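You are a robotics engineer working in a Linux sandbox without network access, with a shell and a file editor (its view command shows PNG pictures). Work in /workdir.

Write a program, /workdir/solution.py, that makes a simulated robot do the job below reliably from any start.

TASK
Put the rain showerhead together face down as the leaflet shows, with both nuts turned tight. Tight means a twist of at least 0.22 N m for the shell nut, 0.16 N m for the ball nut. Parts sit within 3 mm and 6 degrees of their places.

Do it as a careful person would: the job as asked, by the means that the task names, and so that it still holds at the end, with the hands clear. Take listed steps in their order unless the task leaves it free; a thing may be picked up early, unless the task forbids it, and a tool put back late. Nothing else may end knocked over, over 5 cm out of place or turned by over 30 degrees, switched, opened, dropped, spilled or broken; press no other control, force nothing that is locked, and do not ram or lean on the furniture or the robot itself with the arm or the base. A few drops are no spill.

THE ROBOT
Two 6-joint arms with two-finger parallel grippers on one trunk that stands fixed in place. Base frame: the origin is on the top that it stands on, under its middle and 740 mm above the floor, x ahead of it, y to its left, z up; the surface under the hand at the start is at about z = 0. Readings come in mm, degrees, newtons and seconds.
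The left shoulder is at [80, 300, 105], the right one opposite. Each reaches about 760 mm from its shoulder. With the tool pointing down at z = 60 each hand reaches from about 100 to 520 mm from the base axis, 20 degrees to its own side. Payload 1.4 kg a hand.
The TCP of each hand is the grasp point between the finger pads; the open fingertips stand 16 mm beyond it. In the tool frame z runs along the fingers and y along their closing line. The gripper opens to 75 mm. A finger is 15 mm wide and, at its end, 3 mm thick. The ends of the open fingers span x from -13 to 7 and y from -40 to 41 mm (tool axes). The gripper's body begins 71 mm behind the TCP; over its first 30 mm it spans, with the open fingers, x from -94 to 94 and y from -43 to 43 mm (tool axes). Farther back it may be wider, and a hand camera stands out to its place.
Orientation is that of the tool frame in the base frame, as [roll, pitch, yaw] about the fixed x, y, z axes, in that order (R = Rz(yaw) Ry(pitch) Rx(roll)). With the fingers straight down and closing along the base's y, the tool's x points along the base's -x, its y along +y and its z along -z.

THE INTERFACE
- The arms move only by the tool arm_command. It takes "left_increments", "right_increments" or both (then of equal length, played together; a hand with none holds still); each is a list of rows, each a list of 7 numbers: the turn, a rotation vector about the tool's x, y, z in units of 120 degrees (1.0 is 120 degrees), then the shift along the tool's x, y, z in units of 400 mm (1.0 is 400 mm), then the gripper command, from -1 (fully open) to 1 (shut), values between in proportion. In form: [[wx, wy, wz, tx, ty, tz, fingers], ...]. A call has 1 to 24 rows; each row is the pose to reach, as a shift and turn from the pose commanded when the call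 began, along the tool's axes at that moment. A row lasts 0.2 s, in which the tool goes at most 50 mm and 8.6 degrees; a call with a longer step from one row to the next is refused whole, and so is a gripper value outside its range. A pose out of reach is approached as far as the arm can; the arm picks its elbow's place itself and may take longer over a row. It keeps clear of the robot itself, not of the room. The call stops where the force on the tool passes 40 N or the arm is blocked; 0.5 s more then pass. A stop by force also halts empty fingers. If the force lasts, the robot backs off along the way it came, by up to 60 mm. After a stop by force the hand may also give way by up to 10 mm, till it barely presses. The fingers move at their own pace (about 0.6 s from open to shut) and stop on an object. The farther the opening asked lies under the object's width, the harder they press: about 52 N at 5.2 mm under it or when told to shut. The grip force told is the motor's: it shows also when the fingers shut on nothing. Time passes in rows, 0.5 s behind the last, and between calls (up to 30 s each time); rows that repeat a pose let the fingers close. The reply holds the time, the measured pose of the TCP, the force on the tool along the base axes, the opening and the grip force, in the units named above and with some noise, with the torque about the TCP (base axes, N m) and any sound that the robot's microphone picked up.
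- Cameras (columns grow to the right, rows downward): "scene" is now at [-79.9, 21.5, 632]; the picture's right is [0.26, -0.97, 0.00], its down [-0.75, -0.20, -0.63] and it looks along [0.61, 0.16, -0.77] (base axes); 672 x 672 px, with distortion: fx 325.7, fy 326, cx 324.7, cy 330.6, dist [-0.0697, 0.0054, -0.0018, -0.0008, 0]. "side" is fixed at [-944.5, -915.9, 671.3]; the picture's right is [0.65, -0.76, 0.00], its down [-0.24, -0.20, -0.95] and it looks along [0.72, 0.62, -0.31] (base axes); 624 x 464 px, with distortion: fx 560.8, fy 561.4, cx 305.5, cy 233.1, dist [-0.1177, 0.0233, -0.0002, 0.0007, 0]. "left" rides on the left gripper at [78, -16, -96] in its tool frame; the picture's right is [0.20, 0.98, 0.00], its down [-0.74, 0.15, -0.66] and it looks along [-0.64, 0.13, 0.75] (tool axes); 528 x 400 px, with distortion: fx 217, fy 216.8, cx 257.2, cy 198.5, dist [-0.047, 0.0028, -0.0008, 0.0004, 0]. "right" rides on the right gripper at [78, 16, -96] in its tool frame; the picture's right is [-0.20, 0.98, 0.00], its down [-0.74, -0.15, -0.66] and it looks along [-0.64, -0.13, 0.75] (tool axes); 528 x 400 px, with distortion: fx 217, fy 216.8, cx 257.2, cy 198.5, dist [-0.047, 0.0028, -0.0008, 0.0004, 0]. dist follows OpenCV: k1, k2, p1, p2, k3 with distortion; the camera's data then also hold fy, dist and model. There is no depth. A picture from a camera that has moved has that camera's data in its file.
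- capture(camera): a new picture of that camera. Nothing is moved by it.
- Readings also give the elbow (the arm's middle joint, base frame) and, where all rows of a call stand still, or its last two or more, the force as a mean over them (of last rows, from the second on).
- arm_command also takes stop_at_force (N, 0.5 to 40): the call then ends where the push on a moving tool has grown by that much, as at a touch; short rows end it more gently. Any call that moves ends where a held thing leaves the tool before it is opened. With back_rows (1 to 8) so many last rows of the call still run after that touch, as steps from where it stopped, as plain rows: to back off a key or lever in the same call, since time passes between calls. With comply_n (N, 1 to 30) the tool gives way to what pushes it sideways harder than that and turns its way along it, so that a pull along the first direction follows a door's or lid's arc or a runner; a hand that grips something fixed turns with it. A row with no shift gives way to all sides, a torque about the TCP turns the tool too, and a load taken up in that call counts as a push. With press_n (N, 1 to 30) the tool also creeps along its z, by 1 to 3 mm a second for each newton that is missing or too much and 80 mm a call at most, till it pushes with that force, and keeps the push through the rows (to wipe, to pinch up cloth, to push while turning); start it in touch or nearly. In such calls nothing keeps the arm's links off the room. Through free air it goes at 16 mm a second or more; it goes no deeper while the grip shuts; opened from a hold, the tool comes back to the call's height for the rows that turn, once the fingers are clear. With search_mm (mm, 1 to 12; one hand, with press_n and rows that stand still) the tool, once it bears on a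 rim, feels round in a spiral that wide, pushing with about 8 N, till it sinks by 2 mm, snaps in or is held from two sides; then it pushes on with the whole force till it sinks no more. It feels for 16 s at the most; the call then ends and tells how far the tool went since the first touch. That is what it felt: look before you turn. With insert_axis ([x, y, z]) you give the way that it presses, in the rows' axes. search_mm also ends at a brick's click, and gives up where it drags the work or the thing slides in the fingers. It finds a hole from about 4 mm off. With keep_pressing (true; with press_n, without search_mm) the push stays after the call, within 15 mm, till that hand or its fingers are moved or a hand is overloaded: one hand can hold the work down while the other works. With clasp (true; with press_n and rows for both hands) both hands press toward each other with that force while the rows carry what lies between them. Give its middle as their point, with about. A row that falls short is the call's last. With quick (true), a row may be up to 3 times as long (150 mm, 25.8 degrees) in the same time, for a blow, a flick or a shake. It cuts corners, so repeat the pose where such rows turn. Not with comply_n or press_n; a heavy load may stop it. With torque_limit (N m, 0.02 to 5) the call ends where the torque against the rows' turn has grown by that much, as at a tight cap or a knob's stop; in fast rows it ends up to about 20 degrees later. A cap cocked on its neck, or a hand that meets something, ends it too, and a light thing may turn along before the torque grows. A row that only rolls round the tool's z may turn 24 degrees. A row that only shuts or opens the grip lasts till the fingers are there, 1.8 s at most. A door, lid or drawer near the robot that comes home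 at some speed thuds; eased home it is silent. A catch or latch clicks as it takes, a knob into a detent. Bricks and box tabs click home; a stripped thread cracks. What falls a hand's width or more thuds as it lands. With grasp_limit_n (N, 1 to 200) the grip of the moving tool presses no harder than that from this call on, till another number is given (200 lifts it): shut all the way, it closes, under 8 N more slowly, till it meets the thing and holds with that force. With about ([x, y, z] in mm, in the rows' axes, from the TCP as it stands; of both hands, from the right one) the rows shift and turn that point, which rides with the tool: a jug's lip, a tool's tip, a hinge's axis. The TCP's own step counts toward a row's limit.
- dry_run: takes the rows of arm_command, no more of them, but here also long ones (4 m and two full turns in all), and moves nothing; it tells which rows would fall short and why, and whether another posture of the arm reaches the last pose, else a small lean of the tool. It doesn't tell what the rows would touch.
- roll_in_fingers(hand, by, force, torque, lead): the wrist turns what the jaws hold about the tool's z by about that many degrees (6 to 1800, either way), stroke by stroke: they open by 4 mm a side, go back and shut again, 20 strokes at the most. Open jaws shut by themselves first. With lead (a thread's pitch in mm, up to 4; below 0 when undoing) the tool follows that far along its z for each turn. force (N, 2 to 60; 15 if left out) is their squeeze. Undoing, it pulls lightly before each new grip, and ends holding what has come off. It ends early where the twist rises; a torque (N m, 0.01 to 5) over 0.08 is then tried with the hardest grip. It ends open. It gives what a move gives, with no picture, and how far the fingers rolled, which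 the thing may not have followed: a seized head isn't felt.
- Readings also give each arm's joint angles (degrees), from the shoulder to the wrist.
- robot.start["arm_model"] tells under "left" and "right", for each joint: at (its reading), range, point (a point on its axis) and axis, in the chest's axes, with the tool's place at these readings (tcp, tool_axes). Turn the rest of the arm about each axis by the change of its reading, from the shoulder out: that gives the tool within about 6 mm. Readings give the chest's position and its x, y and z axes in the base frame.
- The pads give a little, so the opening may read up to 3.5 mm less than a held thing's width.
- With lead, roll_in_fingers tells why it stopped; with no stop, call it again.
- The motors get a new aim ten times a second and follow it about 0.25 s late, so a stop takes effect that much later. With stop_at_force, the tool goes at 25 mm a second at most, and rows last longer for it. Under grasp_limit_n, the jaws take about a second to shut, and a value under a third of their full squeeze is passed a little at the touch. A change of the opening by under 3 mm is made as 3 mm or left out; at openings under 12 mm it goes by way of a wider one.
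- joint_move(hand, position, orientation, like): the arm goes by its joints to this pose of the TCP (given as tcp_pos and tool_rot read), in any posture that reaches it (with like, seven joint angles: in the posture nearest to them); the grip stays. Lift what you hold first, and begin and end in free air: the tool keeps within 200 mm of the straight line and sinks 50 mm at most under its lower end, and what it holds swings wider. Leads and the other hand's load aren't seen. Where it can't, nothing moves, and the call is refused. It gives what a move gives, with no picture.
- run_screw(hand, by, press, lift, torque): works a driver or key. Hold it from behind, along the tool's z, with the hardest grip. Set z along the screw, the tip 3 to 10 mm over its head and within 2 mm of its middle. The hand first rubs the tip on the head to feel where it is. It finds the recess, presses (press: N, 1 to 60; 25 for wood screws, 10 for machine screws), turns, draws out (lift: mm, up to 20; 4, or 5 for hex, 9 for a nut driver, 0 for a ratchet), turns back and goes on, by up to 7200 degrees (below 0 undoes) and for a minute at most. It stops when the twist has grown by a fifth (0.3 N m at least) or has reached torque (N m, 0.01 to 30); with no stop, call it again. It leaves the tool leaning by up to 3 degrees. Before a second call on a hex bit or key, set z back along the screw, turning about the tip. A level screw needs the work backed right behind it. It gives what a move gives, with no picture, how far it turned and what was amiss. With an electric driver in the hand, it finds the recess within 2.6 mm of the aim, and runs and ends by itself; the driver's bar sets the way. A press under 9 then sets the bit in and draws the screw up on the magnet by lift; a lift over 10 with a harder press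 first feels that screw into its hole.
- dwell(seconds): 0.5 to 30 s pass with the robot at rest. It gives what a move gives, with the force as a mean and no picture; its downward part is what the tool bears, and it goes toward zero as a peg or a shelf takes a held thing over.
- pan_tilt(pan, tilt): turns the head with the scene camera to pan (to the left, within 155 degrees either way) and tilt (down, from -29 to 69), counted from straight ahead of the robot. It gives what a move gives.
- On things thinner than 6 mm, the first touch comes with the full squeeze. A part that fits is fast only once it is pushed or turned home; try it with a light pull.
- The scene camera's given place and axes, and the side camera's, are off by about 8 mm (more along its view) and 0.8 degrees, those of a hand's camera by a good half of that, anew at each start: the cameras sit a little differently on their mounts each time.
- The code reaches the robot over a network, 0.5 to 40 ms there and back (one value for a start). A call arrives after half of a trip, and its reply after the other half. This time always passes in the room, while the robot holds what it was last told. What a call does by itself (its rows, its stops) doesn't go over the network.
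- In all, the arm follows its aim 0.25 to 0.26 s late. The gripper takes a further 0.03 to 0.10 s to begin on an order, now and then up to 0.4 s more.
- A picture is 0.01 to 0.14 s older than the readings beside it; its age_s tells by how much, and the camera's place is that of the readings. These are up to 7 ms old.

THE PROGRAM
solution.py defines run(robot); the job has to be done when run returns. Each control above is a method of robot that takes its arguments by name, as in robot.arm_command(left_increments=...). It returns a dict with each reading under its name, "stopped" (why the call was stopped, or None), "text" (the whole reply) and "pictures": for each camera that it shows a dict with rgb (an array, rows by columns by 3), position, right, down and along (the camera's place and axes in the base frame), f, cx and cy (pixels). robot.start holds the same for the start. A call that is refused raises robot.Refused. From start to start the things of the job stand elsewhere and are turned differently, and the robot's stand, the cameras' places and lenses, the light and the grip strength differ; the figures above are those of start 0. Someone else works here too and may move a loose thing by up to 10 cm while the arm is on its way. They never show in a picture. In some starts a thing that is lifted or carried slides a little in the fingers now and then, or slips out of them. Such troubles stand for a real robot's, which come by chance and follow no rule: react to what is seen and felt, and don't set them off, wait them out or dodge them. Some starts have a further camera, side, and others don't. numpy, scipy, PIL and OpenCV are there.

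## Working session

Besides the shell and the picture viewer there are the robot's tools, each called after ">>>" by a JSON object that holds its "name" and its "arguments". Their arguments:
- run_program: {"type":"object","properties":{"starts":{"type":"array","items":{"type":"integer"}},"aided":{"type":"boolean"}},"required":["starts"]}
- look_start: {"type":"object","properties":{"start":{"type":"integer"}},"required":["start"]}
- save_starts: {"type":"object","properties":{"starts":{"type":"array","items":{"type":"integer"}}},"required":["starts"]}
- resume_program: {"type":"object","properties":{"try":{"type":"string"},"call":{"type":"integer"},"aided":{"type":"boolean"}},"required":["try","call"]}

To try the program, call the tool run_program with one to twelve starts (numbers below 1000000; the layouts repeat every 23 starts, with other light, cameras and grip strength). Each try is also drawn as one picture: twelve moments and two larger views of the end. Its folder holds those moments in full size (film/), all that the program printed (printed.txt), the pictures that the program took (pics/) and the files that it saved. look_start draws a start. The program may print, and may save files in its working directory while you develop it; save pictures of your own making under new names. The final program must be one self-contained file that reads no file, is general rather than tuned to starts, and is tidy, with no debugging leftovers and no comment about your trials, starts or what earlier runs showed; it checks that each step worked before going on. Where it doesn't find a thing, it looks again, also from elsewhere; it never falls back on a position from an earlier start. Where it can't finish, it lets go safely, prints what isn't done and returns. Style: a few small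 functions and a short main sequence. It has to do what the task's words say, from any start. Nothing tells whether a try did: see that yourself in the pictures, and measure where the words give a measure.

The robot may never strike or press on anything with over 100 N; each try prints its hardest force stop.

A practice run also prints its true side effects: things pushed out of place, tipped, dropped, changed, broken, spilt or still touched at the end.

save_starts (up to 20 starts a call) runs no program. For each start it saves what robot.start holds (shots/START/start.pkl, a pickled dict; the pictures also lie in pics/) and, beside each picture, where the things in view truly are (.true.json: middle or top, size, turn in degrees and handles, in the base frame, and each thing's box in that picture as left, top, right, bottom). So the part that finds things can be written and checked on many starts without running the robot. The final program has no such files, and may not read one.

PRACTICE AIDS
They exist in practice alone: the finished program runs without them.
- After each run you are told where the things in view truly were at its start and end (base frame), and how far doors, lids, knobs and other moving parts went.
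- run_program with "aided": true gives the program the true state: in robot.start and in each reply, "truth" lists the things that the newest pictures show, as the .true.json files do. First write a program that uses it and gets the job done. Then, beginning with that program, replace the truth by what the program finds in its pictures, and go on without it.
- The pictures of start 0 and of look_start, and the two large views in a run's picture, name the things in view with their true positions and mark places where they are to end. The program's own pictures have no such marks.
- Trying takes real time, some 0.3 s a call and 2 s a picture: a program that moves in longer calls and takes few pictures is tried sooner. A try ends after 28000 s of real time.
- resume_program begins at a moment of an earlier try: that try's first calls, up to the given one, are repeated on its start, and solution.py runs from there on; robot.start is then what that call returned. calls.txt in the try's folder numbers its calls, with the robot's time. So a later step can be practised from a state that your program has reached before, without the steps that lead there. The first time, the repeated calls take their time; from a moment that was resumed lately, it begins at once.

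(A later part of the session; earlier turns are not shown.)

```bash
cd /workdir && cat src/a_*.py src/b_*.py
```

```text
"""Puts the rain showerhead together, face down, in the leaflet's order."""
from collections import namedtuple
from contextlib import suppress
from itertools import product
from types import SimpleNamespace

import cv2
import numpy as np
from scipy import ndimage
from scipy.linalg import block_diag
from scipy.spatial import ConvexHull
from scipy.spatial.transform import Rotation

# ---------------------------------------------------------------- geometry
# Lengths are in mm, angles in degrees, poses are 4 x 4 matrices.

UP = np.array([0.0, 0.0, 1.0])


def pose(position=(0, 0, 0), rotation=np.eye(3)):
    T = np.eye(4)
    T[:3, :3], T[:3, 3] = rotation, position
    return T


def turn(vector):
    return cv2.Rodrigues(np.radians(np.asarray(vector, float)))[0]


def turn_vector(rotation):
    return Rotation.from_matrix(rotation).as_rotvec(degrees=True)


def inverse(T):
    return pose(-T[:3, :3].T @ T[:3, 3], T[:3, :3].T)


def apply(T, points):
    return np.asarray(points, float) @ T[:3, :3].T + T[:3, 3]


def upright(position, yaw=0.0):
    return pose(position, turn([0, 0, yaw]))


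def raised(T, height):
    return pose([0, 0, height]) @ T


def nudged(T, change):
    """T shifted by change[:3] and turned by change[3:], both in its own axes."""
    return T @ pose(change[:3], turn(change[3:]))


def difference(A, B):
    """The change that nudges A onto B."""
    D = inverse(A) @ B
    return np.r_[D[:3, 3], turn_vector(D[:3, :3])]


def tilt(T):
    return np.degrees(np.arccos(np.clip(T[2, 2], -1, 1)))


def bearing(vector):
    return np.degrees(np.arctan2(vector[1], vector[0]))


def heading(angle):
    return np.array([np.cos(np.radians(angle)), np.sin(np.radians(angle)), 0.0])


def wrap(angle, period=360.0):
    return (angle + period / 2) % period - period / 2


def norm(v):
    return np.linalg.norm(v, axis=-1)


def unit(v):
    return v / np.maximum(norm(v), 1e-9)[..., None]


# -------------------------------------------------------------- kinematics
# Joints: swing, shoulder, elbow, wrist pitch, wrist yaw, roll. Poses count from the arm's foot.

BASES = {"left": np.array([60.0, 300.0, 0.0]), "right": np.array([60.0, -300.0, 0.0])}
SHOULDER = np.array([20.0, 0.0, 105.0])
UPPER_ARM = np.array([0.0, 0.0, 264.0])
FOREARM = np.array([-60.0, 0.0, 245.0])
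WRIST = np.array([0.0, 0.0, 74.0])
HAND = np.array([44.0, 0.0, 166.3])
JOINT_LOW = np.array([-145.0, -85.0, 3.0, -87.5, -86.0, -117.5])
JOINT_HIGH = np.array([145.0, 115.0, 172.0, 87.5, 86.0, 117.5])


def chain(q):
    """The shoulder, elbow, two wrist points and TCP, and the tool's rotation."""
    swing = turn([0, 0, q[0]])
    points = [swing @ SHOULDER]
    for link, pitch in zip((UPPER_ARM, FOREARM, WRIST), np.cumsum(q[1:4])):
        R = swing @ turn([0, pitch, 0])
        points.append(points[-1] + R @ link)
    R = R @ turn([q[4], 0, 0]) @ turn([0, 0, q[5]])
    return np.array(points + [points[-1] + R @ HAND]), R


def forward(q):
    points, R = chain(q)
    return pose(points[-1], R)


def joints_for(T):
    """Joint angles for a tool pose; beyond reach the elbow comes out under its limit."""
    centre = T[:3, 3] - T[:3, :3] @ HAND
    swing = bearing(centre)
    M = turn([0, 0, -swing]) @ T[:3, :3]
    pitch = np.degrees(np.arctan2(M[0, 2], M[2, 2])) % 360
    yaw = -np.degrees(np.arcsin(np.clip(M[1, 2], -1, 1)))
    roll = np.degrees(np.arctan2(M[1, 0], M[1, 1]))
    x, _, z = turn([0, 0, -swing]) @ centre - turn([0, pitch, 0]) @ WRIST - SHOULDER
    a, b = norm(UPPER_ARM), norm(FOREARM)
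    bend = np.arccos(np.clip((x * x + z * z - a * a - b * b) / (2 * a * b), -1, 1))
    shoulder = np.degrees(np.arctan2(x, z) - np.arctan2(b * np.sin(bend), a + b * np.cos(bend)))
    elbow = np.degrees(bend - np.arctan2(FOREARM[0], FOREARM[2]))
    return np.array([swing, shoulder, elbow, pitch - shoulder - elbow, yaw, roll])


def spare_travel(q):
    return min((q - JOINT_LOW).min(), (JOINT_HIGH - q).min())


def gravity_torques(q):
    """About what the arm's weight puts on each joint, in N m."""
    points, R = chain(np.r_[0, q[1:]])
    centres = np.vstack([(points[:3] + points[1:4]) / 2, points[3] + R @ [10, 0, 70]])
    weights = np.array([0.0128, 0.0098, 0.0059, 0.0088])
    x, y = (centres[3] - points[3])[:2] * weights[3]
    pitching = [weights[k:] @ (centres[k:, 0] - points[k, 0]) for k in range(3)]
    return np.array([0, *pitching, -y * np.cos(np.radians(q[1:4].sum())), R[:, 2] @ [-y, x, 0]])


def pointing(position, facing, lean=0.0):
    """A tool pose with the fingers down, leaning forward along the bearing that its camera faces."""
    return pose(position, turn([0, 0, facing]) @ turn([0, 180 - lean, 0]))
from a_geometry import *

# ------------------------------------------------------------------ shapes
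# A mark is a short piece of something visible: its point, its direction and its look.

EDGE, BRIGHT_LINE, DARK_LINE = 0, 1, 2


def circle(radius, z, look=EDGE, centre=(0, 0, 0), span=360):
    count = int(min(radius * span / 180 + 10, 60))
    a = np.radians((np.arange(count) + 0.5) / count * span - span / 2)
    points = np.c_[radius * np.cos(a), radius * np.sin(a), z + 0 * a] + centre
    return np.c_[points, -np.sin(a), np.cos(a), 0 * a, look + 0 * a]


def stroke(start, end, count, look=EDGE):
    start, end = np.array([start, end], float)
    points = start + np.outer((np.arange(count) + 0.5) / count, end - start)
    return np.c_[points, np.tile([*unit(end - start), look], (count, 1))]


def dot(radius, angle, z):
    point = heading(angle) * radius + UP * z
    return np.vstack([stroke(point - axis, point + axis, 1, DARK_LINE) for axis in np.eye(3)[:2]])


def mirrored(*marks):
    return np.vstack([np.vstack(marks) * [1, side, 1, 1, side, 1, 1] for side in (1, -1)])


def sixfold(*marks):
    m = np.vstack(marks)
    turns = [turn([0, 0, 60 * k]) for k in range(6)]
    return np.vstack([np.c_[m[:, :3] @ R, m[:, 3:6] @ R, m[:, 6]] for R in turns])


class Block:
    """A convex solid."""

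    def __init__(self, corners):
        self.corners = np.array(corners, float)
        self.planes = np.unique(ConvexHull(self.corners).equations.round(4), axis=0)

    def hides(self, points, eye, margin=2.0):
        near, far = (p @ self.planes[:, :3].T + self.planes[:, 3] - margin for p in (points, eye))
        crossing = near / (near - far + 1e-9)
        enters = np.where(near > far, crossing, 0).max(1, initial=0)
        return enters < np.where(near > far, 1, crossing).min(1, initial=1)


class Balls:
    """A solid made of balls (x, y, z, radius)."""

    def __init__(self, balls):
        self.balls = balls

    def hides(self, points, eye):
        balls = self.balls[norm(self.balls[:, :3] - eye) > 190]
        centres, rays = balls[:, :3] - eye, unit(points - eye)
        along = np.clip(rays @ centres.T, 0, norm(points - eye)[:, None])
        return np.any(norm(along[..., None] * rays[:, None] - centres) < balls[:, 3], axis=1)


class Shape:
    """A turned part, from its profile of (radius, height), with the origin under its middle."""

    def __init__(self, profile, colour=None, marks=None, extra=(), slab=None, period=0):
        self.profile = np.array(profile, float)
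        self.colour, self.slab, self.period = colour, slab, period
        corners = [circle(r, z) for r, z in profile if r > 0]
        self.marks = np.vstack([*(marks or corners), *extra])
        self.radius = max(norm(self.marks[:, :2]).max(), self.profile[:, 0].max())
        self.height = self.profile[:, 1].max()
        self.tiers = [(self.radius, min(self.height, 13)), *[(r, z) for r, z in profile if z > 13]]
        self.middle = UP * self.height / 2
        self.extent = np.hypot(self.radius, self.height / 2)
        section = np.zeros((320, 320), np.uint8)
        cv2.fillPoly(section, [np.int32(self.profile * 4 + [0, 4])], 1)
        self.section = cv2.erode(section, np.ones((3, 3))) > 0
        steps = np.diff(self.profile, axis=0)
        self.walls = np.array([[*(start + step * (k + 0.5) / count), *unit(step[::-1] * [1, -1])]
                               for start, step in zip(self.profile, steps)
                               for count in [int(norm(step) / 3.14) + 1] for k in range(count)])
        self.points = self.surface()

    def hides(self, points, eye):
        hidden = self.slab.hides(points, eye, -0.3) if self.slab else np.zeros(len(points), bool)
        rays = unit(eye - points)
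        along = np.sum((self.middle - points) * rays, axis=1)
        half = np.sqrt(np.maximum(self.extent ** 2 + along ** 2 - norm(self.middle - points) ** 2, 0))
        near = (half > 0) & (along + half > 0)
        steps = np.linspace(np.maximum(along - half, 0.7), along + half, int(self.extent * 0.6) + 12).T[near]
        x, y, z = np.moveaxis(points[near, None] + steps[..., None] * rays[near, None], 2, 0)
        cells = np.clip([z * 4 + 4.5, np.sqrt(x * x + y * y) * 4 + 0.5], 0, 319).astype(int)
        hidden[near] |= self.section[tuple(cells)].any(1)
        return hidden

    def outline(self, eye):
        """The marks, and the lines along which the outer walls turn away from the eye."""
        r, z, out, up = self.walls[self.walls[:, 2] > 0.1].T
        cosine = (out * r + up * (z - eye[2])) / (out * norm(eye[:2]) + 1e-9)
        marks = [self.marks]
        for side in (1, -1):
            a = np.arctan2(eye[1], eye[0]) + side * np.arccos(np.clip(cosine, -1, 1))
            points = np.c_[r * np.cos(a), r * np.sin(a), z]
            along = unit(np.cross(np.c_[out * np.cos(a), out * np.sin(a), up], points - eye))
            marks.append(np.c_[points, along, EDGE + 0 * a][np.abs(cosine) < 1])
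        return np.vstack(marks)

    def surface(self):
        points = np.vstack([circle(r, z)[::3, :3] for r, z in self.walls[:, :2]])
        if self.slab:
            top = self.slab.corners[self.slab.corners[:, 2] > 0]
            points = np.vstack([points[::3], top * [0.5, 0.5, 1], top * [0.85, 0.85, 1]])
        return points[::len(points) // 120 + 1]


def ring(inner, outer, bottom, top, colour):
    return Shape([(inner, bottom), (outer, bottom), (outer, top), (inner, top)], colour)


def face_plate(covered=False):
    rows = [(35, 11), (46, 17), (56, 7), (56, 20), (65, 10), (65, 21)]
    sector = sixfold(mirrored(*[dot(r, angle, 3.3) for r, angle in rows]), dot(46, 0, 3.3), dot(65, 0, 3.3),
                     stroke(heading(30) * 30 + UP * 8.6, heading(30) * 68 + UP * 8.6, 6, BRIGHT_LINE))
    face = [sector, circle(73.7, 12.9, BRIGHT_LINE), circle(26.3, 8.9, BRIGHT_LINE), circle(13, 3.3), circle(13, 46.1)]
    profile = [(0, 0), (75, 0), (75, 13), (72, 13), (72, 3), (13, 3), (13, 76), (10, 76), (10, 70), (0, 70)]
    return Shape(profile, marks=[circle(12.5, 75.6), circle(10.1, 75.5)], extra=face * (not covered), period=60 * (not covered))


def nozzle_pad():
    """The origin is under the boss and x points to the plate's rim."""
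    inner, outer = np.array([-19.8, 13.4, 0]), np.array([13, 32.5, 0])
    marks = [circle(3.8, 19.5)]
    for z in (0.8, 8.4):
        arc = circle(70, z, centre=(-47.7, 0, 0), span=54)[::2]
        marks += [arc, mirrored(stroke(inner + UP * z, outer + UP * z, 9),
                                stroke(inner + UP * z, inner * [1, 0, 0] + UP * z, 3))]
    plan = np.vstack([arc[:, :3] * [1, 1, 0], inner, outer, inner * [1, -1, 0], outer * [1, -1, 0]])
    slab = Block(np.vstack([plan + UP * 0.8, plan + UP * 8.4]))
    return Shape([(3, 8), (6.2, 8), (6.2, 18), (3.8, 19.5)], "blue", marks, slab=slab, period=360)


def spreader_disc():
    holes = sixfold(circle(7.9, 4.3, centre=(48, 0, 0)))
    profile = [(13.5, 1.4), (69.0, 1.4), (69.0, 4.0), (19.8, 4.0), (19.8, 14.1), (13.5, 14.1)]
    return Shape(profile, "white", extra=[holes], period=60)


def back_shell():
    dome = [(21 + 54 * k, 23.4 - (23.4 - 5.0) * k ** 2.6) for k in np.linspace(1, 0, 19)]
    profile = [(72, 0), (75, 0), *dome, (21, 34.3), (13.3, 34.3), (13.3, 20)]
    return Shape(profile, marks=[circle(75.1, 5.0), circle(21, 23.4), circle(21, 34.3), circle(13.3, 34.3)])


def ball_joint():
    ball = [(12.3 * np.sin(a), 8.3 - 12.3 * np.cos(a)) for a in np.radians(np.arange(48, 141, 13))]
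    profile = [(0, 0), *ball, (8, 20.6), (10.2, 20.6), (10.2, 38), (7.0, 38.6), (7.0, 30), (0, 30)]
    return Shape(profile, marks=[circle(10.2, 20.6), circle(9.7, 38.6), circle(7.0, 38.6)])


def ball_nut():
    profile = [(14, 0), (17.4, 0), (17.4, 31), (11.0, 31.8), (11.0, 29), (14, 29)]
    return Shape(profile, marks=[circle(17.4, -0.2), circle(17.3, 30.9), circle(11.0, 31.8)])


SHAPES = {
    "face plate": face_plate(),
    "jet ring": ring(13.6, 23.9, 0.4, 8.3, "black"),
    "nozzle pad": nozzle_pad(),
    "spreader disc": spreader_disc(),
    "stem seal": ring(13.5, 18.9, 0.7, 7.6, "red"),
    "back shell": back_shell(),
    "shell nut": ring(13.4, 20.9, 0.5, 10.3, "brass"),
    "flow limiter": ring(0, 8.9, 0.5, 11.2, "green"),
    "ball seat": ring(9.4, 12.8, 0.3, 9.2, "yellow"),
    "ball joint": ball_joint(),
    "ball nut": ball_nut(),
    "inlet strainer": Shape([(0, 0.6), (6.3, 0.6), (6.3, 7.9), (9.5, 7.9), (9.5, 15.3), (6.0, 15.3), (0, 15.3)], "orange"),
}
RIBS = ring(13, 72, 0, 9, None)    # the plate's ribs hide what lies lower between them

# The gripper in the tool frame; a finger's y counts from its inner face.
FINGER = np.array([(x, y, z) for z, back, front, thick in
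                   [(16, -5, 6, 3), (6, -16, 6, 4), (-42, -55, 7, 20), (-64, -94, 7, 22)]
                   for x in (back, front) for y in (0, thick)])
FINGERS = {side: Block(FINGER * [1, side, 1]) for side in (1, -1)}
FINGER_EDGES = np.vstack([stroke((5.7, 3.5, 12.3), (6.1, 7.6, -12), 10), stroke((6.1, 7.6, -12), (6.4, 14.9, -30), 8),
                          stroke((-16.5, 0.6, 6), (-33.6, 0.6, -20), 10), stroke((5.7, 1.3, 15.6), (5.7, 2.3, 15.6), 3)])
PALM = Block([(x, y, z) for x in (-85, -5) for y in (-45, 45) for z in (-55, -90)])
TIP = np.array([0.0, 0.0, 16.0])


def gripper_balls(gap, camera_side):
    """Balls (x, y, z, radius) that cover the fingers, the palm, the wrist and the camera."""
    finger = [(0, 2, 11, 5), (-4, 3, 0, 9), (-3, 5, -16, 10), (-20, 5, -16, 10), (-6, 9, -35, 14),
              (-35, 2, -21, 3), (-43, 2, -31, 3), (-52, 2, -42, 3),
              (-32, 9, -35, 14), (-6, 10, -55, 15), (-32, 10, -55, 15), (-58, 10, -55, 15), (-82, 10, -66, 15)]
    fingers = [(x, side * (y + gap / 2), z, r) for x, y, z, r in finger for side in (1, -1)]
    return np.array(fingers + [(-44, 0, -100, 45), (-44, 0, -160, 45), (15, 0, -120, 15), (45, 0, -115, 18),
                               (87, 16 * camera_side, -106, 23)])
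```

```bash
cd /workdir && cat src/c_*.py src/d_*.py
```

```text
from b_shapes import *

# ---------------------------------------------------------------- pictures

HUES = {"red": (3, 11), "orange": (21, 10), "brass": (37, 12), "yellow": (44, 12),
        "green": (122, 35), "blue": (203, 25)}


def sample(image, pixels, how=cv2.INTER_LINEAR):
    flat = np.float32(pixels).reshape(len(pixels), -1, 2)
    values = cv2.remap(image, flat, None, how, borderMode=cv2.BORDER_REPLICATE)
    return values.reshape(pixels.shape[:-1] + image.shape[2:])


def ramp(value, low, high):
    return np.clip((value - low) / (high - low), 0, 1)


class Picture:
    """A camera picture with the grey of the table made neutral, and its edge directions."""

    def __init__(self, data):
        self.focal = np.array([data["f"], data.get("fy", data["f"])])
        self.centre = np.array([data["cx"], data["cy"]])
        self.lens = np.array(data.get("dist", [0.0] * 5), float)
        rgb = np.float32(data["rgb"])
        self.size = np.array(rgb.shape[1::-1])
        some = cv2.resize(rgb, (48, 48), interpolation=cv2.INTER_AREA).reshape(-1, 3) + 1
        dark = some[some.sum(1) <= np.median(some.sum(1))]
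        self.rgb = rgb / np.median(dark / dark.mean(1, keepdims=True), axis=0)
        self.level = np.median(dark.max(1))
        self.soft = cv2.GaussianBlur(self.rgb, (0, 0), 0.8)
        dx, dy = (cv2.Sobel(self.soft, -1, *order, scale=1 / 8) for order in ((1, 0), (0, 1)))
        tensor = [cv2.transform(product, np.full((1, 3), 1 / 3)) for product in (dx * dx, dy * dy, dx * dy)]
        xx, yy, xy = (cv2.GaussianBlur(t, (0, 0), 0.7) for t in tensor)
        self.grain = max(np.sqrt(np.percentile((xx + yy)[::4, ::4], 35)), 0.3)
        self.slope = np.sqrt(xx + yy)
        self.directions = np.dstack([xx - yy, 2 * xy]) / (xx + yy + (3 * self.grain) ** 2)[..., None]

    def project(self, points):
        x, y = np.clip(points[:, :2] / np.maximum(points[:, 2:], 1), -1.8, 1.8).T
        k1, k2, p1, p2, k3 = self.lens
        s = x * x + y * y
        radial = 1 + s * (k1 + s * (k2 + s * k3)) + 2 * (p1 * y + p2 * x)
        return np.c_[x * radial + p2 * s, y * radial + p1 * s] * self.focal + self.centre

    def ray(self, pixel):
        flat = ((pixel - self.centre) / self.focal).reshape(1, 1, 2)
        return unit(np.r_[cv2.undistortPoints(flat, np.eye(3), self.lens).ravel(), 1])

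    def shows(self, points, border=4):
        pixels = self.project(points)
        return (points[:, 2] > 20) & np.all((pixels > border) & (pixels < self.size - border), axis=1)

    def marks(self, T, marks):
        """Where marks appear, and the direction across them."""
        pixels = self.project(apply(T, marks[:, :3]))
        along = unit(self.project(apply(T, marks[:, :3] + 0.1 * marks[:, 3:6])) - pixels)
        return pixels, along[:, ::-1] * [1, -1]

    def likeness(self, colour, pixels):
        """From 0 to 1: how well the picture has this colour at rows of pixels."""
        hue, saturation, value = cv2.split(cv2.cvtColor(sample(self.soft, pixels), cv2.COLOR_RGB2HSV))
        if colour == "white":
            return ramp(value / self.level, 1.6, 2.3) * ramp(saturation, 0.4, 0.25)
        if colour == "black":
            return ramp(value / self.level, 2.0, 1.4)
        middle, width = HUES[colour]
        return ramp(np.abs(wrap(hue - middle)), 1.5 * width, 0.7 * width) * ramp(saturation, 0.15, 0.3)

    def offsets(self, pixels, across, looks, reach):
        """For each mark: how far across it the best match lies, and how clear that is."""
        steps = np.arange(-6.5, 6.6, 0.5)
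        line = pixels[:, None] + steps[:, None] * across[:, None]
        beside = (across[:, ::-1] * [1, -1])[:, None] * 0.8
        strip = sum(sample(self.rgb, line + k * beside, cv2.INTER_CUBIC) for k in (-1, 0, 1)) / 3
        slope = norm(ndimage.gaussian_filter1d(strip, 1.3, axis=1, order=1)) * 2 / np.sqrt(3)
        grey = strip.mean(2)
        ridge = ndimage.gaussian_filter1d(grey, 1.6, axis=1) - ndimage.gaussian_filter1d(grey, 3.5, axis=1)
        response = np.choose(looks.astype(int)[:, None], [slope, ridge, -ridge])[:, 3:-3]
        before, here, after = response[:, :-2], response[:, 1:-1], response[:, 2:]
        peaks = np.maximum(here, 0) * (here >= before) * (here > after)
        best = np.arange(len(pixels)), (peaks * np.exp(-(steps[4:-4] / reach) ** 2)).argmax(1)
        between = (after - before)[best] / np.maximum((2 * here - before - after)[best], 1e-6) / 4
        clarity = peaks[best] ** 2 / (peaks[best] ** 2 + (4 * self.grain) ** 2)
        return steps[4:-4][best[1]] + np.clip(between, -0.25, 0.25), clarity

    def agreement(self, T, marks):
        """The share of the marks that the picture shows where T has them."""
        offsets, clarity = self.offsets(*self.marks(T, marks), marks[:, 6], 1.5)
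        return np.mean(clarity * (np.abs(offsets) < 0.8))

    def slide(self, T, marks, spread, colour=None, surface=()):
        """T moved across the picture, within its spread, to where the marks match best; and their score."""
        middle = marks[:, :3].mean(0, keepdims=True)
        centre = apply(T, middle)
        pixel = self.project(centre)[0]
        moves = np.array([self.project(apply(nudged(T, d), middle))[0] - pixel for d in np.eye(6)])
        spread = moves.T @ spread @ moves + np.eye(2)
        wide, high = np.minimum(3.5 * np.sqrt(np.diag(spread)), 45).astype(int)
        shifts = np.mgrid[-wide:wide + 1, -high:high + 1].reshape(2, -1).T
        distance = np.sum(shifts @ np.linalg.inv(spread) * shifts, axis=1)
        keep = (distance < 13) & ((shifts.sum(1) % 2 == 0) | (len(shifts) < 600))
        shifts, distance = shifts[keep], distance[keep]
        lines = marks[marks[:, 6] != DARK_LINE]
        pixels, across = self.marks(T, lines[::len(lines) // 120 + 1] if len(lines) else marks)
        x, y = across.T
        found = sample(self.directions, pixels[:, None] + shifts)
        score = np.einsum("msk,mk->s", found, np.c_[x * x - y * y, 2 * x * y]) / len(pixels)
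        if colour and len(surface):
            score += 0.6 * (self.likeness(colour, self.project(apply(T, surface))[:, None] + shifts).mean(0) - 1)
        best = np.argmax(score - 0.012 * distance)
        return pose(self.ray(pixel + shifts[best]) * norm(centre) - centre[0]) @ T, score[best]

    def refine(self, T, marks, expected, spread):
        """Fits T to the marks' matches. Gives it with what they tell of it, and the share that agrees."""
        prior = np.linalg.inv(spread + np.diag([0.3] * 3 + [0.1] * 3))
        for reach in (3.0, 2.5, 2.0, 1.5, 1.5, None):
            pixels, across = self.marks(T, marks)
            offsets, clarity = self.offsets(pixels, across, marks[:, 6], reach or 1.5)
            shifted = [self.project(apply(T, marks[:, :3] + axis)) - pixels for axis in np.eye(3) * 0.1]
            pull = np.einsum("amk,mk->ma", shifted, across) * 10
            slopes = np.c_[pull, np.radians(np.cross(marks[:, :3], pull))]
            weights = clarity / (1 + (offsets / (0.33 * (reach or 1.5))) ** 2)
            weighted = slopes.T * weights / (0.3 ** 2 * (1 + weights.sum() / 20))
            information, tug = weighted @ slopes, weighted @ offsets
            if reach:
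                T = nudged(T, np.linalg.solve(information + prior, tug + prior @ difference(T, expected)))
        change = difference(expected, T)
        return SimpleNamespace(T=T, information=information, tug=tug, marks=marks, surprise=change @ prior @ change,
                               agreement=np.mean(clarity * (np.abs(offsets) < 0.8)))
from c_vision import *

# ------------------------------------------------- what is known, and how well
# One Kalman filter holds the arms' errors, the cameras' mounts and the parts' poses.


def carried(T):
    """Takes a small shift and turn from T's own axes to those of its parent."""
    R = T[:3, :3]
    A = np.kron(np.eye(2), R)
    A[:3, 3:] = np.radians(np.cross(T[:3, 3], R.T).T)
    return A


class Body:
    """Something whose pose T is counted from its parent: the room, a hand or the plate."""

    def __init__(self, world, T, sigmas, parent=None):
        self.world, self.T, self.parent = world, T, parent
        self.slot = world.add(self, sigmas)

    def pose(self):
        return self.parent.pose() @ self.T if self.parent else self.T

    def position(self):
        return self.pose()[:3, 3]

    def hangs_from(self, other):
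        return self.parent is other or bool(self.parent and self.parent.hangs_from(other))

    def adjust(self, change):
        """Corrects the pose; gives how its unknowns are counted from there."""
        step = nudged(np.eye(4), change)
        self.T = self.T @ step
        return carried(inverse(step))

    def freedom(self):
        return np.eye(6)

    def motions(self):
        """How the body moves in the room with each unknown of the filter."""
        J = self.parent.motions() if self.parent else np.zeros((6, len(self.world.spread)))
        J[:, self.slot] += carried(self.pose()) @ self.freedom()
        return J

    def seen_from(self, other=None):
        """Its pose as counted from another body, and how that changes with each unknown."""
        T, J = self.pose(), self.motions()
        if other is None:
            return T, carried(inverse(T)) @ J
        return inverse(other.pose()) @ T, carried(inverse(T)) @ (J - other.motions())

    def loosen(self, sigmas):
        self.world.spread[self.slot, self.slot] += np.diag(np.square(sigmas))

    def loosen_along(self, change):
        self.world.spread[self.slot, self.slot] += np.outer(change, change)

    def reset(self, T, sigmas, parent=None):
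        self.T, self.parent = T, parent
        self.world.spread[self.slot] = self.world.spread[:, self.slot] = 0
        self.loosen(sigmas)

    def attach(self, parent):
        F = np.eye(len(self.world.spread))
        self.T, F[self.slot] = self.seen_from(parent)
        self.parent, self.world.spread = parent, F @ self.world.spread @ F.T

    def assume(self, other, T, sigmas):
        """Takes in that the body is at T from the other, within sigmas along and about its own axes."""
        self.world.learn(self, other, T, np.diag(np.asarray(sigmas, float) ** -2))


class Part(Body):
    def __init__(self, world, name):
        super().__init__(world, np.eye(4), np.zeros(6))
        self.name, self.shape, self.known, self.squash = name, SHAPES[name], False, 0.0

    def forget(self):
        self.known, self.squash = False, 0.0
        self.reset(self.pose(), np.zeros(6))

    def squashed(self, marks):
        """The marks as the fingers, which close along y, press them out of shape."""
        across = self.T[1, :3]
        return marks - np.outer((marks[:, :3] - self.shape.middle) @ across * self.squash, np.r_[across, 0, 0, 0, 0])


class World:
    def __init__(self):
        self.bodies, self.spread = [], np.zeros((0, 0))
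        self.arms, self.done, self.doubts, self.failed_grasps = [], [], [], []
        self.parts = [Part(self, name) for name in SHAPES for _ in range(6 if name == "nozzle pad" else 1)]
        self.plate, self.head, self.table = self.parts[0], None, None

    def assembly(self):
        return [self.plate] + [part for part in self.parts if part.parent is self.plate]

    def missing(self):
        return [part for part in self.parts if not part.known]

    def add(self, body, sigmas):
        self.bodies.append(body)
        self.spread = block_diag(self.spread, np.diag(np.square(sigmas)))
        return slice(len(self.spread) - len(sigmas), len(self.spread))

    def learn(self, body, other, T, information, tug=0):
        """Takes in that the body was found at T as counted from the other."""
        done = np.zeros(len(self.spread))
        for rounds_left in (2, 1, 0):
            expected, H = body.seen_from(other)
            gain = self.spread @ H.T @ np.linalg.inv(np.eye(6) + information @ H @ self.spread @ H.T)
            change = gain @ (information @ (difference(expected, T) + H @ done) + tug) - done
            settled = np.abs(change).max() < 0.7 or not rounds_left
            spread = self.spread - settled * gain @ information @ (H @ self.spread)
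            F = block_diag(*[each.adjust(change[each.slot]) for each in self.bodies])
            self.spread, done = F @ (spread + spread.T) @ F.T / 2, F @ (done + change)
            if settled:
                break

    def solids(self):
        solids = [(part.pose(), part.shape) for part in self.parts if part.known]
        for arm in self.arms:
            solids += [(arm.pose() @ pose([0, side * arm.gap / 2, 0]), FINGERS[side]) for side in FINGERS]
            solids += [(arm.pose(), PALM), (np.eye(4), arm.links())]
        return solids

    def in_sight(self, points, eye, screens=()):
        free = np.ones(len(points), bool)
        for T, solid in [*self.solids(), *screens]:
            if free.any():
                free[free] = ~solid.hides(*(apply(inverse(T), p) for p in (points[free], eye)))
        return free

    def showing(self, picture, camera, part, T):
        """The marks and the surface points that show of a part at T from the camera."""
        marks, points = part.shape.outline(inverse(T)[:3, 3]), part.shape.points
        screens = [(self.plate.pose(), RIBS)] * (self.plate.known and part is not self.plate)
        both = apply(T, np.vstack([marks[:, :3], points]))
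        free = picture.shows(both) & self.in_sight(apply(camera.pose(), both), camera.position(), screens)
        return part.squashed(marks[free[:len(marks)]]), points[free[len(marks):]]

    def match(self, picture, camera, part, guesses=((0,) * 6,)):
        """Fits the part to the picture near where it is expected; None if too little of it shows."""
        expected, H = part.seen_from(camera)
        spread, shape, tries = H @ self.spread @ H.T, part.shape, []
        if not picture.shows(apply(expected, [shape.middle]), -shape.radius / 2)[0]:
            return None
        for T in [nudged(expected, guess) for guess in guesses]:
            marks, surface = self.showing(picture, camera, part, T)
            if len(marks) >= 14:
                tries.append((*picture.slide(T, marks, spread, shape.colour, surface), marks, surface))
        if not tries:
            return None
        T, _, marks, surface = max(tries, key=lambda each: each[1])
        found = picture.refine(T, marks, expected, spread)
        if shape.period == 60 and spread[5, 5] > 25:
            T = max((found.T @ upright(0, yaw) for yaw in np.arange(-30, 30, 1.2)), key=lambda T: picture.agreement(T, shape.marks))
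            turned = self.showing(picture, camera, part, T)[0]
            found = picture.refine(T, turned, expected, spread) if len(turned) >= 14 else found
        depth = np.r_[inverse(found.T)[:3, 3] * (0.002 + part.squash / 5), 0, 0, 0]
        blur = np.eye(6) + found.information @ np.outer(depth, depth)
        found.information, found.tug = np.linalg.solve(blur, found.information), np.linalg.solve(blur, found.tug)
        found.colour = 1.0
        if shape.colour and len(surface):
            found.colour = picture.likeness(shape.colour, picture.project(apply(found.T, surface))[None]).mean()
        needed = 0.4 + 0.02 * min(np.sqrt(np.trace(spread[:3, :3])), 6)
        found.good = found.agreement > needed and found.colour > 0.5 and found.surprise < 25
        return found

    def observe(self, picture, camera, parts, guesses=((0,) * 6,)):
        """Learns from each of the parts that the picture shows where expected, and gives those."""
        seen = []
        for part in parts:
            found = self.match(picture, camera, part, guesses)
            if found and found.good:
                self.learn(part, camera, found.T, found.information, found.tug)
                seen.append(part)
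        return seen
```

```bash
cd /workdir && cat src/e_*.py src/f_*.py
```

```text
from d_world import *

# -------------------------------------------------------------------- arms

FRICTION = np.array([0.4, 0.38, 0.55, 0.75, 0.6, 0.6])    # how far a joint trails its aim
BINDING = np.array([0, 0.08, 0.08, 0.5, 0.5, 0.5])        # and how much farther for each N m
STIFFNESS = np.repeat([1.4, 0.175], 3)                    # N m for each degree short of its aim
OFFSET = np.array([0, 0.7, 1.0, 3.5, 2.0, 4.0])           # how far its zero may be out
SAG = np.array([0, 0.04, 0.04, 0.35, 0.7, 0.3])           # how far it gives for each N m
BACKLASH = np.array([0.11, 0.04, 0, 0.05, 0.09, 0.09])
WANDER = np.array([0.08, 0.06, 0.06, 0.1, 0.1, 0.1])      # what these leave unexplained
WRIST_DRAG = 0.26                                         # N m that a pressing hand may lose in rolling
FIXTURES = [(0, 0, 50, 700)] + [(x, y, 72, 150) for x, y, _ in BASES.values()]    # x, y, radius, height


class Trouble(Exception):
    """A step did not work out."""


def camera_pose(data):
    U, _, V = np.linalg.svd(np.array([data["right"], data["down"], data["along"]], float).T)
    return pose(data["position"], U @ V)


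def eased(start, end, pace=1.0):
    """A path between two sets of joint angles that starts and ends gently."""
    distance = norm(forward(end)[:3, 3] - forward(start)[:3, 3])
    count = int(max(distance / 40, np.abs(end - start).max() / 9, norm(difference(forward(start), forward(end))[3:]) / 10) / pace) + 2
    return [start + (end - start) * (1 - np.cos(np.pi * (k + 1) / count)) / 2 for k in range(count)]


class Arm(Body):
    """An arm; as a body it is the tool frame, where it truly is."""

    def __init__(self, world, robot, hand):
        self.robot, self.hand, self.base = robot, hand, BASES[hand]
        self.inward = -np.sign(self.base[1])
        foot = Body(world, pose(self.base, turn([0.15, -0.9, 0])), [12, 8, 5, 0.3, 0.4, 0.7])
        super().__init__(world, np.eye(4), np.r_[OFFSET, SAG / 2 + 0.02, [0.04] * 6, WANDER], foot)
        self.errors = np.array([np.zeros(6), SAG, -BACKLASH, np.zeros(6)])
        self.lead, self.least_kick = np.array([-FRICTION, FRICTION]), np.array([[1.3, 1.1]] * 2)
        self.q = self.aim = self.angles(robot.start)
        self.side, self.fingers, self.load = np.zeros(6), -1.0, None
        self.read(robot.start)
        mount = inverse(pose(self.base) @ forward(self.q)) @ camera_pose(robot.start["pictures"][hand])
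        self.camera = Body(world, mount, [3.5, 3.5, 7, 0.35, 0.35, 0.35], self)

    def angles(self, reply):
        R = Rotation.from_euler("xyz", reply[self.hand + "_tool_rot"], degrees=True).as_matrix()
        return joints_for(pose(reply[self.hand + "_tcp_pos"] - self.base, R))

    def read(self, reply):
        q = self.angles(reply)
        kept = 0.95 * np.exp(-np.abs(q - self.q) / 15)
        scale = np.ones(len(self.world.spread))
        scale[self.slot][-6:] = kept
        self.world.spread *= np.outer(scale, scale)
        self.errors[3] *= kept
        self.loosen(np.r_[np.zeros(18), WANDER * np.sqrt(1 - kept ** 2)])
        self.side, self.q = self.causes(q)[2], q
        self.gap, self.squeeze = reply[self.hand + "_finger_gap"], reply[self.hand + "_gripper_force"]
        self.adjust(np.zeros(24))

    def causes(self, q):
        return np.array([np.ones(6), gravity_torques(q), np.clip(self.side + (q - self.q) / 0.2, -1, 1), np.ones(6)])

    def true_angles(self, q):
        return q + np.sum(self.errors * self.causes(q), axis=0)

    def adjust(self, change):
        self.errors += change.reshape(4, 6)
        self.T = forward(self.true_angles(self.q))
        return np.eye(24)

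    def freedom(self):
        q = self.true_angles(self.q)
        J = np.array([difference(self.T, forward(q + step)) for step in np.eye(6) * 0.01]).T * 100
        return np.hstack([J * cause for cause in self.causes(self.q)])

    def pose_at(self, q):
        return self.parent.T @ forward(self.true_angles(q))

    def joints_to(self, T):
        wanted = joints_for(inverse(self.parent.T) @ T)
        q = wanted - (self.true_angles(self.q) - self.q)
        return q + wanted - self.true_angles(q)

    def look(self, *parts):
        """Takes a picture and learns from the parts; gives those that were found."""
        self.picture = Picture(self.robot.capture(camera=self.hand)["pictures"][self.hand])
        return self.world.observe(self.picture, self.camera, parts)

    def links(self):
        joints = np.vstack([np.zeros(3), chain(self.q)[0][:4]]) + self.base
        joints = np.vstack([joints, apply(self.pose(), [(-44, 0, -105), (70, 0, -120)])])
        centres = np.linspace(joints[:-1], joints[1:], 8).reshape(-1, 3)
        return Balls(np.c_[centres, np.tile([55, 48, 48, 42, 42, 25], 8)])

    def room(self, q, gap=None, ignore=()):
        """The least distance from the hand at q, and what it holds, to anything else."""
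        balls = gripper_balls(self.gap if gap is None else gap, self.inward)
        if self.load:
            rim = apply(self.load.T, circle(self.load.shape.radius * 0.9, 0)[::2, :3])
            balls = np.vstack([balls, np.c_[rim, np.zeros(len(rim))], np.r_[self.load.T[:3, 3], 0]])
        centres, radii = apply(self.pose_at(q), balls[:, :3]), balls[:, 3]
        posts = FIXTURES[:1]
        for part in self.world.parts:
            if part.known and part not in ignore and not part.hangs_from(self):
                x, y, z = part.position()
                posts += [(x, y, radius, z + height) for radius, height in part.shape.tiers]
        for other in self.world.arms:
            if other is not self and other not in ignore:
                theirs = gripper_balls(other.gap, other.inward)
                posts += [(x, y, radius + 60, 500) for (x, y, _), radius in zip(apply(other.pose(), theirs[:, :3]), theirs[:, 3])]
        posts = np.array(posts)
        beside, above = norm(centres[:, None, :2] - posts[:, :2]) - posts[:, 2], centres[:, 2:] - posts[:, 3]
        shoulder, elbow = chain(q)[0][:2]
        limbs = apply(self.parent.T, [UP * 30, UP * 70, *np.linspace(shoulder, elbow, 8)])
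        to_limbs = (norm(centres[:, None] - limbs).min(1) - 45 - radii)[radii > 0]
        to_table = centres[:, 2] + 25 * (balls[:, 2] > -40)
        return min(to_limbs.min(), (np.minimum(np.maximum(beside, above).min(1), to_table) - radii).min())

    def clears_body(self, T):
        """Whether the robot lets the hand come to T, and somewhat nearer to its own foot and to the mast."""
        for post in (self.base, np.zeros(3)):
            way = (post - T[:3, 3]) * [1, 1, 0]
            if norm(way) < 220:
                text = self.robot.dry_run(**self.rows([self.joints_to(pose(8 * unit(way) - 3 * UP) @ T)]))["text"]
                if "robot's body" in text and "no clear posture" in text:
                    return False
        return True

    def rows(self, aims):
        steps = np.array([difference(forward(self.aim), forward(q)) for q in aims])
        return {self.hand + "_increments": np.c_[steps[:, 3:] / 120, steps[:, :3] / 400, [self.fingers] * len(aims)].tolist()}

    def call(self, control, **arguments):
        try:
            reply = getattr(self.robot, control)(**arguments)
        except self.robot.Refused as refusal:
            self.aim = self.q
            raise Trouble(f"the {self.hand} arm refused: {refusal}") from refusal
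        for arm in self.world.arms:
            arm.read(reply)
        return reply

    def set_aim(self, aim):
        """Aims at joint angles outright, whatever the arm was aiming at before."""
        T = pose(self.base) @ forward(aim)
        angles = Rotation.from_matrix(T[:3, :3]).as_euler("xyz", degrees=True)
        self.call("joint_move", hand=self.hand, position=T[:3, 3].tolist(), orientation=angles.tolist())
        self.aim = aim

    def play(self, aims, **options):
        aims = np.clip(aims, JOINT_LOW, JOINT_HIGH)
        for chunk in np.array_split(aims, (len(aims) + 23) // 24):
            reply = self.call("arm_command", **self.rows(chunk), **options)
            self.aim = chunk[-1]
            if reply["stopped"] or "out of reach" in reply["text"]:
                self.set_aim(self.q)
                raise Trouble(f"the {self.hand} arm stopped: {reply['stopped'] or 'out of reach'}")

    def led(self, q, sides):
        """The aim that takes the joints to q when they come from these sides."""
        return q + self.lead.mean(0) + sides * (np.ptp(self.lead, axis=0) / 2 + BINDING * np.abs(gravity_torques(q)))

    def follow(self, path, free=True):
        """Goes through joint angles, leading each joint by its friction; in free air that is learnt anew."""
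        path = np.vstack([self.q, path])
        steps = np.diff(path, axis=0)
        sides = np.sign(steps) * (np.ptp(path, axis=0) > 0.25)
        aims = [self.led(path[0], 0.6 * sides[0]), *map(self.led, path[1:], sides)]
        self.play(aims + aims[-1:], quick=True)
        if free:
            if np.any(np.abs(self.q - path[-1]) > np.repeat([1.3, 2.5], 3)):
                self.set_aim(self.aim)
            trail = self.aim - self.q - np.outer([-1, 1], BINDING * np.abs(gravity_torques(self.q)))
            moved = self.q - path[-min(len(path), 5)]
            self.lead += 0.3 * (trail - self.lead) * [moved < -0.3, moved > 0.3]
            self.lead = np.clip([np.minimum(self.lead[0], trail[0] + 0.2), np.maximum(self.lead[1], trail[1] - 0.2)], -2, 2)

    def straight(self, T, pace=12.0, free=True):
        start = self.pose()
        change = difference(start, T)
        count = int(max(norm(change[:3]) / pace, norm(change[3:]) / 6)) + 2
        self.follow([self.joints_to(nudged(start, change * (k + 1) / count)) for k in range(count)], free)

    def lifted(self, q, height):
        """Joint angles with the TCP at least that high: straight above, or else by leaning back."""
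        T = forward(q)
        rise = height - T[2, 3]
        if rise < 5:
            return q
        above = joints_for(raised(T, rise))
        if spare_travel(above) > 3 and above[2] > 25:
            return above
        return self.lifted(q - [0, 4, 0, 1, 0, 0], height)

    def drawn_in(self, q):
        """Joint angles with the hand near enough to the arm's foot to swing round."""
        T = forward(q)
        excess = norm(T[:2, 3]) - 345
        nearer = [joints_for(pose(-heading(bearing(T[:3, 3])) * way) @ T) for way in np.arange(excess, 45, -20)]
        return next((each for each in nearer if each[2] < 145), q)

    def travel(self, T):
        """Goes to T over whatever is in the way."""
        goal = self.joints_to(T)
        needed = min(18, self.room(self.q) - 2, self.room(goal) - 2)
        hanging = self.position()[2] - self.load.position()[2] if self.load else TIP[2]
        far, swings = norm((T - self.pose())[:2, 3]) > 50, abs(goal[0] - self.q[0]) > 12
        for height in (0, 52, 75, 100, 125, 150, 175)[int(far):]:
            high = [self.lifted(q, height + hanging) for q in (self.q, goal)]
            stops = [self.q, high[0], *(map(self.drawn_in, high) if far and swings else ()), high[1], goal]
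            legs = [(a, b) for a, b in zip(stops, stops[1:]) if a is not b]
            if all(self.room(q) >= needed for a, b in legs for q in np.linspace(a, b, 2 * len(eased(a, b)))):
                break
        self.follow([q for a, b in legs for q in eased(a, b, 0.6 if self.load else 1)])

    def wrist_correction(self, T, point):
        """The turns of shoulder, wrist pitch and wrist yaw that take a point of the tool to where T has it."""
        here = apply(self.pose(), point)
        q = self.true_angles(self.q)
        J = np.array([apply(self.parent.T @ forward(q + 0.1 * np.eye(6)[j]), point) - here for j in (1, 3, 4)]).T * 10
        turns = np.linalg.solve(J, apply(T, point) - here)
        return turns, turns * norm(J.T)

    def poise(self, T, point, height, tolerance):
        """Waits that high over T, so that the shoulder alone brings the point down on its place."""
        for attempt in range(14):
            turns, misses = self.wrist_correction(T, point)
            goal = self.pose_at(self.joints_to(T) - [0, height * turns[0] / misses[0], 0, 0, 0, 0])
            askew = np.abs(difference(self.pose(), goal)[3:]).max()
            if misses[0] < 2 or attempt < 4 and (askew > 1.5 or abs(misses[0] - height) > 3 or norm(misses[1:]) > 5):
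                self.straight(goal)
            elif np.abs(misses[1:]).max() > tolerance:
                self.nudge(np.clip(turns[1:], -0.8, 0.8) * (np.abs(misses[1:]) > 0.7 * tolerance))
            else:
                break

    def nudge(self, turns):
        """Pitches and yaws the wrist a little. A joint can't creep, so it gets a short kick."""
        start, still, sides = self.pose(), self.led(self.q, 0), np.sign(turns)
        which = (sides > 0).astype(int), [0, 1]
        kick = np.r_[0, 0, 0, sides * self.least_kick[which] + 2.3 * turns, 0]
        self.play([still, still + kick, still], quick=True)
        short = (turns + self.wrist_correction(start, TIP)[0][1:]) * sides
        self.least_kick[which] = np.clip(self.least_kick[which] + np.clip(1.5 * short, -0.3, 0.3), 0.5, 2.5)

    def height_over(self, T, point):
        return (apply(self.pose(), point) - apply(T, point))[2]

    def dip(self, T, point, beyond=0.0):
        """Lowers the shoulder till the point is as low as T has it, or beyond; gives the height left."""
        turns, misses = self.wrist_correction(raised(T, -beyond), point)
        self.follow([self.q + [0, turns[0] * share, 0, 0, 0, 0] for share in (0.4, 0.75, 1)], free=not beyond)
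        return self.height_over(T, point)

    def rise(self, height):
        """Goes straight up, as far as it can, till the TCP is that high."""
        for lift in np.arange(height - self.position()[2], 3, -5):
            if spare_travel(self.joints_to(raised(self.pose(), lift))) > 0:
                return self.straight(raised(self.pose(), lift))

    def pressing(self, q, point, force):
        """How far the aim has to lie beyond q for a point of the tool to press down with that force."""
        heights = [apply(self.pose_at(q + step), point)[2] for step in np.eye(7, 6)]
        return -force * np.degrees(np.subtract(heights[:6], heights[6])) / 1000 / STIFFNESS

    def bear_down(self, path, force):
        """Goes through joint angles while the fingertips press down with that force."""
        aims = [self.led(q, sides) + self.pressing(q, TIP, force) for q, sides in zip(path[1:], np.sign(np.diff(path, axis=0)))]
        self.play(aims + aims[-1:], quick=True)

    def relax(self):
        self.play(np.linspace(self.aim, self.led(self.q, 0), 4)[1:], quick=True)

    def press(self, T, point, force):
        """Presses down toward T and eases off; gives the height left."""
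        q = self.joints_to(T)
        self.play(np.linspace(self.aim, self.led(q, 0) + self.pressing(q, point, force), 6)[[1, 2, 3, 4, 5, 5]], quick=True)
        left = self.height_over(T, point)
        self.relax()
        return left

    def open(self, gap=75.0):
        self.fingers = 1 - min(gap, 75) / 37.5
        self.play([self.aim] * 2, grasp_limit_n=200)

    def shut(self, force):
        self.fingers = 1.0
        self.play([self.aim] * 3, grasp_limit_n=force)


def rest(arm):
    facing = -5 * arm.inward
    T = pointing(arm.base + heading(facing) * 190 + UP * 140, facing, 10)
    if norm(T[:3, 3] - arm.position()) > 20:
        arm.travel(T)
from e_arm import *

# ---------------------------------------------------------- finding things

CELL = 3.0
TABLE = np.moveaxis(np.mgrid[-90:930:CELL, -870:990:CELL, 0:1][..., 0], 0, 2)
FROM_BASE = np.min([norm(TABLE - base) for base in BASES.values()], axis=0)

# The share of its marks that has to agree before a patch is taken for the part.
PROOF = {"face plate": 0.44, "jet ring": 0.56, "spreader disc": 0.64, "back shell": 0.7,
         "shell nut": 0.7, "ball seat": 0.68, "ball joint": 0.55, "ball nut": 0.65, "inlet strainer": 0.48}

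# Outlooks for a hand's camera: the arm's swing and the hand's twist toward the middle, its lean and its reach.
NEAR_OUTLOOKS = [(15, 20, 0, 230), (40, -40, 5, 230), (25, 50, 20, 260), (-5, -25, 15, 270)]
FAR_OUTLOOKS = [(-30, 0, 10, 200), (-70, 0, 10, 200), (-70, 80, 0, 190), (-20, 95, 0, 190), (5, 0, 30, 340),
                (50, 50, 0, 200), (50, -95, 0, 190), (0, -95, 0, 190)]


class Head(Body):
    """The head with the scene camera."""

    def __init__(self, world, robot):
        super().__init__(world, np.eye(4), np.zeros(6))
        self.robot, self.camera = robot, Body(world, np.eye(4), [6, 6, 10, 0.6, 0.6, 0.6], self)

    def pan(self, angle):
        self.robot.pan_tilt(pan=angle, tilt=52)

    def look(self, *parts):
        data = self.robot.capture(camera="scene")["pictures"]["scene"]
        self.reset(camera_pose(data), [1, 1, 1, 0.1, 0.1, 0.1])
        self.picture = Picture(data)
        return self.world.observe(self.picture, self.camera, parts)


def calibrate_mount(arm):
    """Finds how the camera sits on the hand from the outline of the fingers, held up against the room."""
    facing = 15 * arm.inward
    arm.follow(eased(arm.q, joints_for(pointing(heading(facing) * 230 + UP * 330, facing, 65))))
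    for depths in (np.arange(-18, 19, 3), [0]):
        arm.look()
        expected, H = arm.seen_from(arm.camera)
        spread = H @ arm.world.spread @ H.T
        marks = mirrored(FINGER_EDGES + np.eye(7)[1] * arm.gap / 2)
        tries = [arm.picture.slide(raised(expected, depth), marks, spread) for depth in depths]
        found = arm.picture.refine(max(tries, key=lambda each: each[1])[0], marks, expected, spread)
        if found.agreement > 0.6:
            arm.world.learn(arm, arm.camera, found.T, found.information, found.tug)


def ring_mean(image, inner, outer):
    reach = int(outer / CELL) + 1
    distance = np.hypot(*np.mgrid[-reach:reach + 1, -reach:reach + 1]) * CELL
    kernel = ramp(distance, outer + 1.5, outer - 1.5) * ramp(distance, inner - 2, inner + 1)
    return cv2.filter2D(np.float32(image), -1, kernel / kernel.sum())


def clearance(world, places, but=None):
    """How far places on the table are from the nearest thing."""
    things = FIXTURES + [(*part.position()[:2], part.shape.radius, 0) for part in world.parts
                         if part.known and part.parent is None and part is not but]
    return np.min([norm(places - [x, y, 0]) - radius for x, y, radius, _ in things], axis=0)


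def patches(eye, shape):
    """The likeliest places for a part, with a score: patches of its size and colour with bare table round them."""
    picture, height = eye.picture, min(0.7 * shape.height, 20) if shape.radius < 30 else 7
    points = apply(inverse(eye.camera.pose()), TABLE.reshape(-1, 3) + UP * height)
    shown = (picture.shows(points) & (norm(points) < (3 + shape.radius / 75) * picture.focal[0])).reshape(FROM_BASE.shape)
    pixels = picture.project(points).reshape(*shown.shape, 2)
    _, saturation, value = cv2.split(cv2.cvtColor(sample(picture.soft, pixels), cv2.COLOR_RGB2HSV))
    level = np.median(np.r_[value[shown & (FROM_BASE < 500) & (TABLE[..., 0] > 100)], 60])
    grey, bright = ramp(saturation, 0.3, 0.15) * shown, ramp(value / level, 1.4, 1.9)
    bare = grey * (1 - bright)
    if shape.colour == "black":
        like = ramp(value * ring_mean(bare, 30, 50) / (ring_mean(value * bare, 30, 50) + 0.01), 0.97, 0.8) * bare
    elif shape.colour:
        like = picture.likeness(shape.colour, pixels) * shown
    else:
        like = np.maximum(bright, ramp(sample(picture.slope, pixels) / level, 0.04, 0.1)) * cv2.erode(grey, np.ones((3, 3)))
        like *= cv2.dilate(bright * grey, np.ones((int(shape.radius / 2) | 1,) * 2))
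    rim = shape.radius + 4 + height * 0.8
    inside = ring_mean(like, shape.profile[:, 0].min() * (height < 10), 24 if shape.slab else shape.radius)
    around = ring_mean(bare * (1 - like), rim, rim + 12) / np.maximum(ring_mean(shown, rim, rim + 12), 0.7)
    score = np.minimum(inside, 0.5 + inside / 3) * ramp(around, 0.3, 1) * (FROM_BASE < 870)
    peaks = (score == ndimage.maximum_filter(score, int(shape.radius / CELL) + 9)) & (score > 0.25)
    peaks[peaks] = shown[peaks] & (clearance(eye.world, TABLE[peaks]) > shape.radius / 3)
    peaks[peaks] = eye.world.in_sight(TABLE[peaks] + UP * height, eye.camera.position())
    best = np.argsort(-score[peaks])[:8 if shape.slab else 4]
    return zip(score[peaks][best], TABLE[peaks][best])


def try_at(eye, part, place):
    """Fits a part that is not found yet to the picture, as standing near a place."""
    period, loose = part.shape.period, 2 + part.shape.radius / 12
    part.reset(inverse(eye.camera.pose()) @ upright(place), [loose, loose, 1, 1, 1, period], eye.camera)
    part.loosen_along(np.r_[inverse(part.T)[:3, 3] * 0.015, 0, 0, 0])
    part.known = True
    yaws = np.arange(0, period or 1, 12) - period / 2
    found = part.world.match(eye.picture, eye.camera, part, np.outer(yaws, np.eye(6)[5]))
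    part.forget()
    return found


def discover(eye):
    """Looks in the eye's newest picture for the parts that are not found yet."""
    world, finds = eye.world, []
    for name, part in {part.name: part for part in world.missing()}.items():
        for score, place in patches(eye, part.shape):
            found = try_at(eye, part, place)
            if found and found.colour > 0.5 and len(found.marks) > 0.45 * len(part.shape.marks):
                doubts = sum(name == other and norm(place - where) < 25 for other, where in world.doubts)
                finds.append((found.agreement - PROOF.get(name, 0.55) + min(score - 0.65, 0) / 2 - 0.1 * doubts, name, found))
    for merit, name, found in sorted(finds, key=lambda each: -each[0]):
        part = next((part for part in world.missing() if part.name == name), None)
        T = eye.camera.pose() @ found.T
        if merit > 0 and part and clearance(world, T[:3, 3]) > part.shape.radius / 3:
            part.reset(upright(T[:3, 3] * [1, 1, 0], bearing(T[:3, 0])), [50, 50, 0.1, 0.05, 0.05, 20 * bool(part.shape.period)])
            part.known = True
            world.learn(part, eye.camera, found.T, found.information, found.tug)


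def scan(eye):
    """Takes a picture, gets its bearings from the parts that it knows, and looks for the others."""
    def order(part):
        return part.shape.colour not in HUES, part.name == "nozzle pad", norm(part.position() - eye.camera.position())

    eye.look(*sorted((part for part in eye.world.parts if part.known and part.parent is None and
                      (order(part)[2] < 520 or isinstance(eye, Head) and not order(part)[0])), key=order))
    discover(eye)


def scan_from_head(world, pans=(5, 45, -35)):
    for pan in pans:
        if world.missing():
            world.head.pan(pan)
            scan(world.head)


def scan_from_hand(arm, swing, twist, lean, reach):
    arm.fingers = -1.0
    arm.travel(pointing(arm.base + heading(swing * arm.inward) * reach + UP * 150, (swing + twist) * arm.inward, lean))
    scan(arm)


def search(world):
    """Looks from more and more places till every part is found."""
    for arm in world.arms:
        rest(arm)
    scan_from_head(world)
    for arm in world.arms:
        for outlook in FAR_OUTLOOKS + NEAR_OUTLOOKS:
            if world.missing():
                scan_from_hand(arm, *outlook)
                scan_from_head(world, [-35 * arm.inward])
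        rest(arm)


def survey(world):
    """Finds the parts, and by them how far the arms' readings are out."""
    starts = [arm.robot.start[arm.hand + "_tcp_pos"] for arm in world.arms]
    for arm in world.arms:
        arm.set_aim(arm.q - [0, 4, 0, 0, 0, 0])
        calibrate_mount(arm)
        rest(arm)
    scan_from_head(world)
    for arm in world.arms:
        for outlook in NEAR_OUTLOOKS:
            scan_from_hand(arm, *outlook)
        rest(arm)
    search(world)
    corners = [part.position() for part in world.parts if part.known] + starts + list(BASES.values())
    world.table = ConvexHull(np.array(corners)[:, :2]).equations
```

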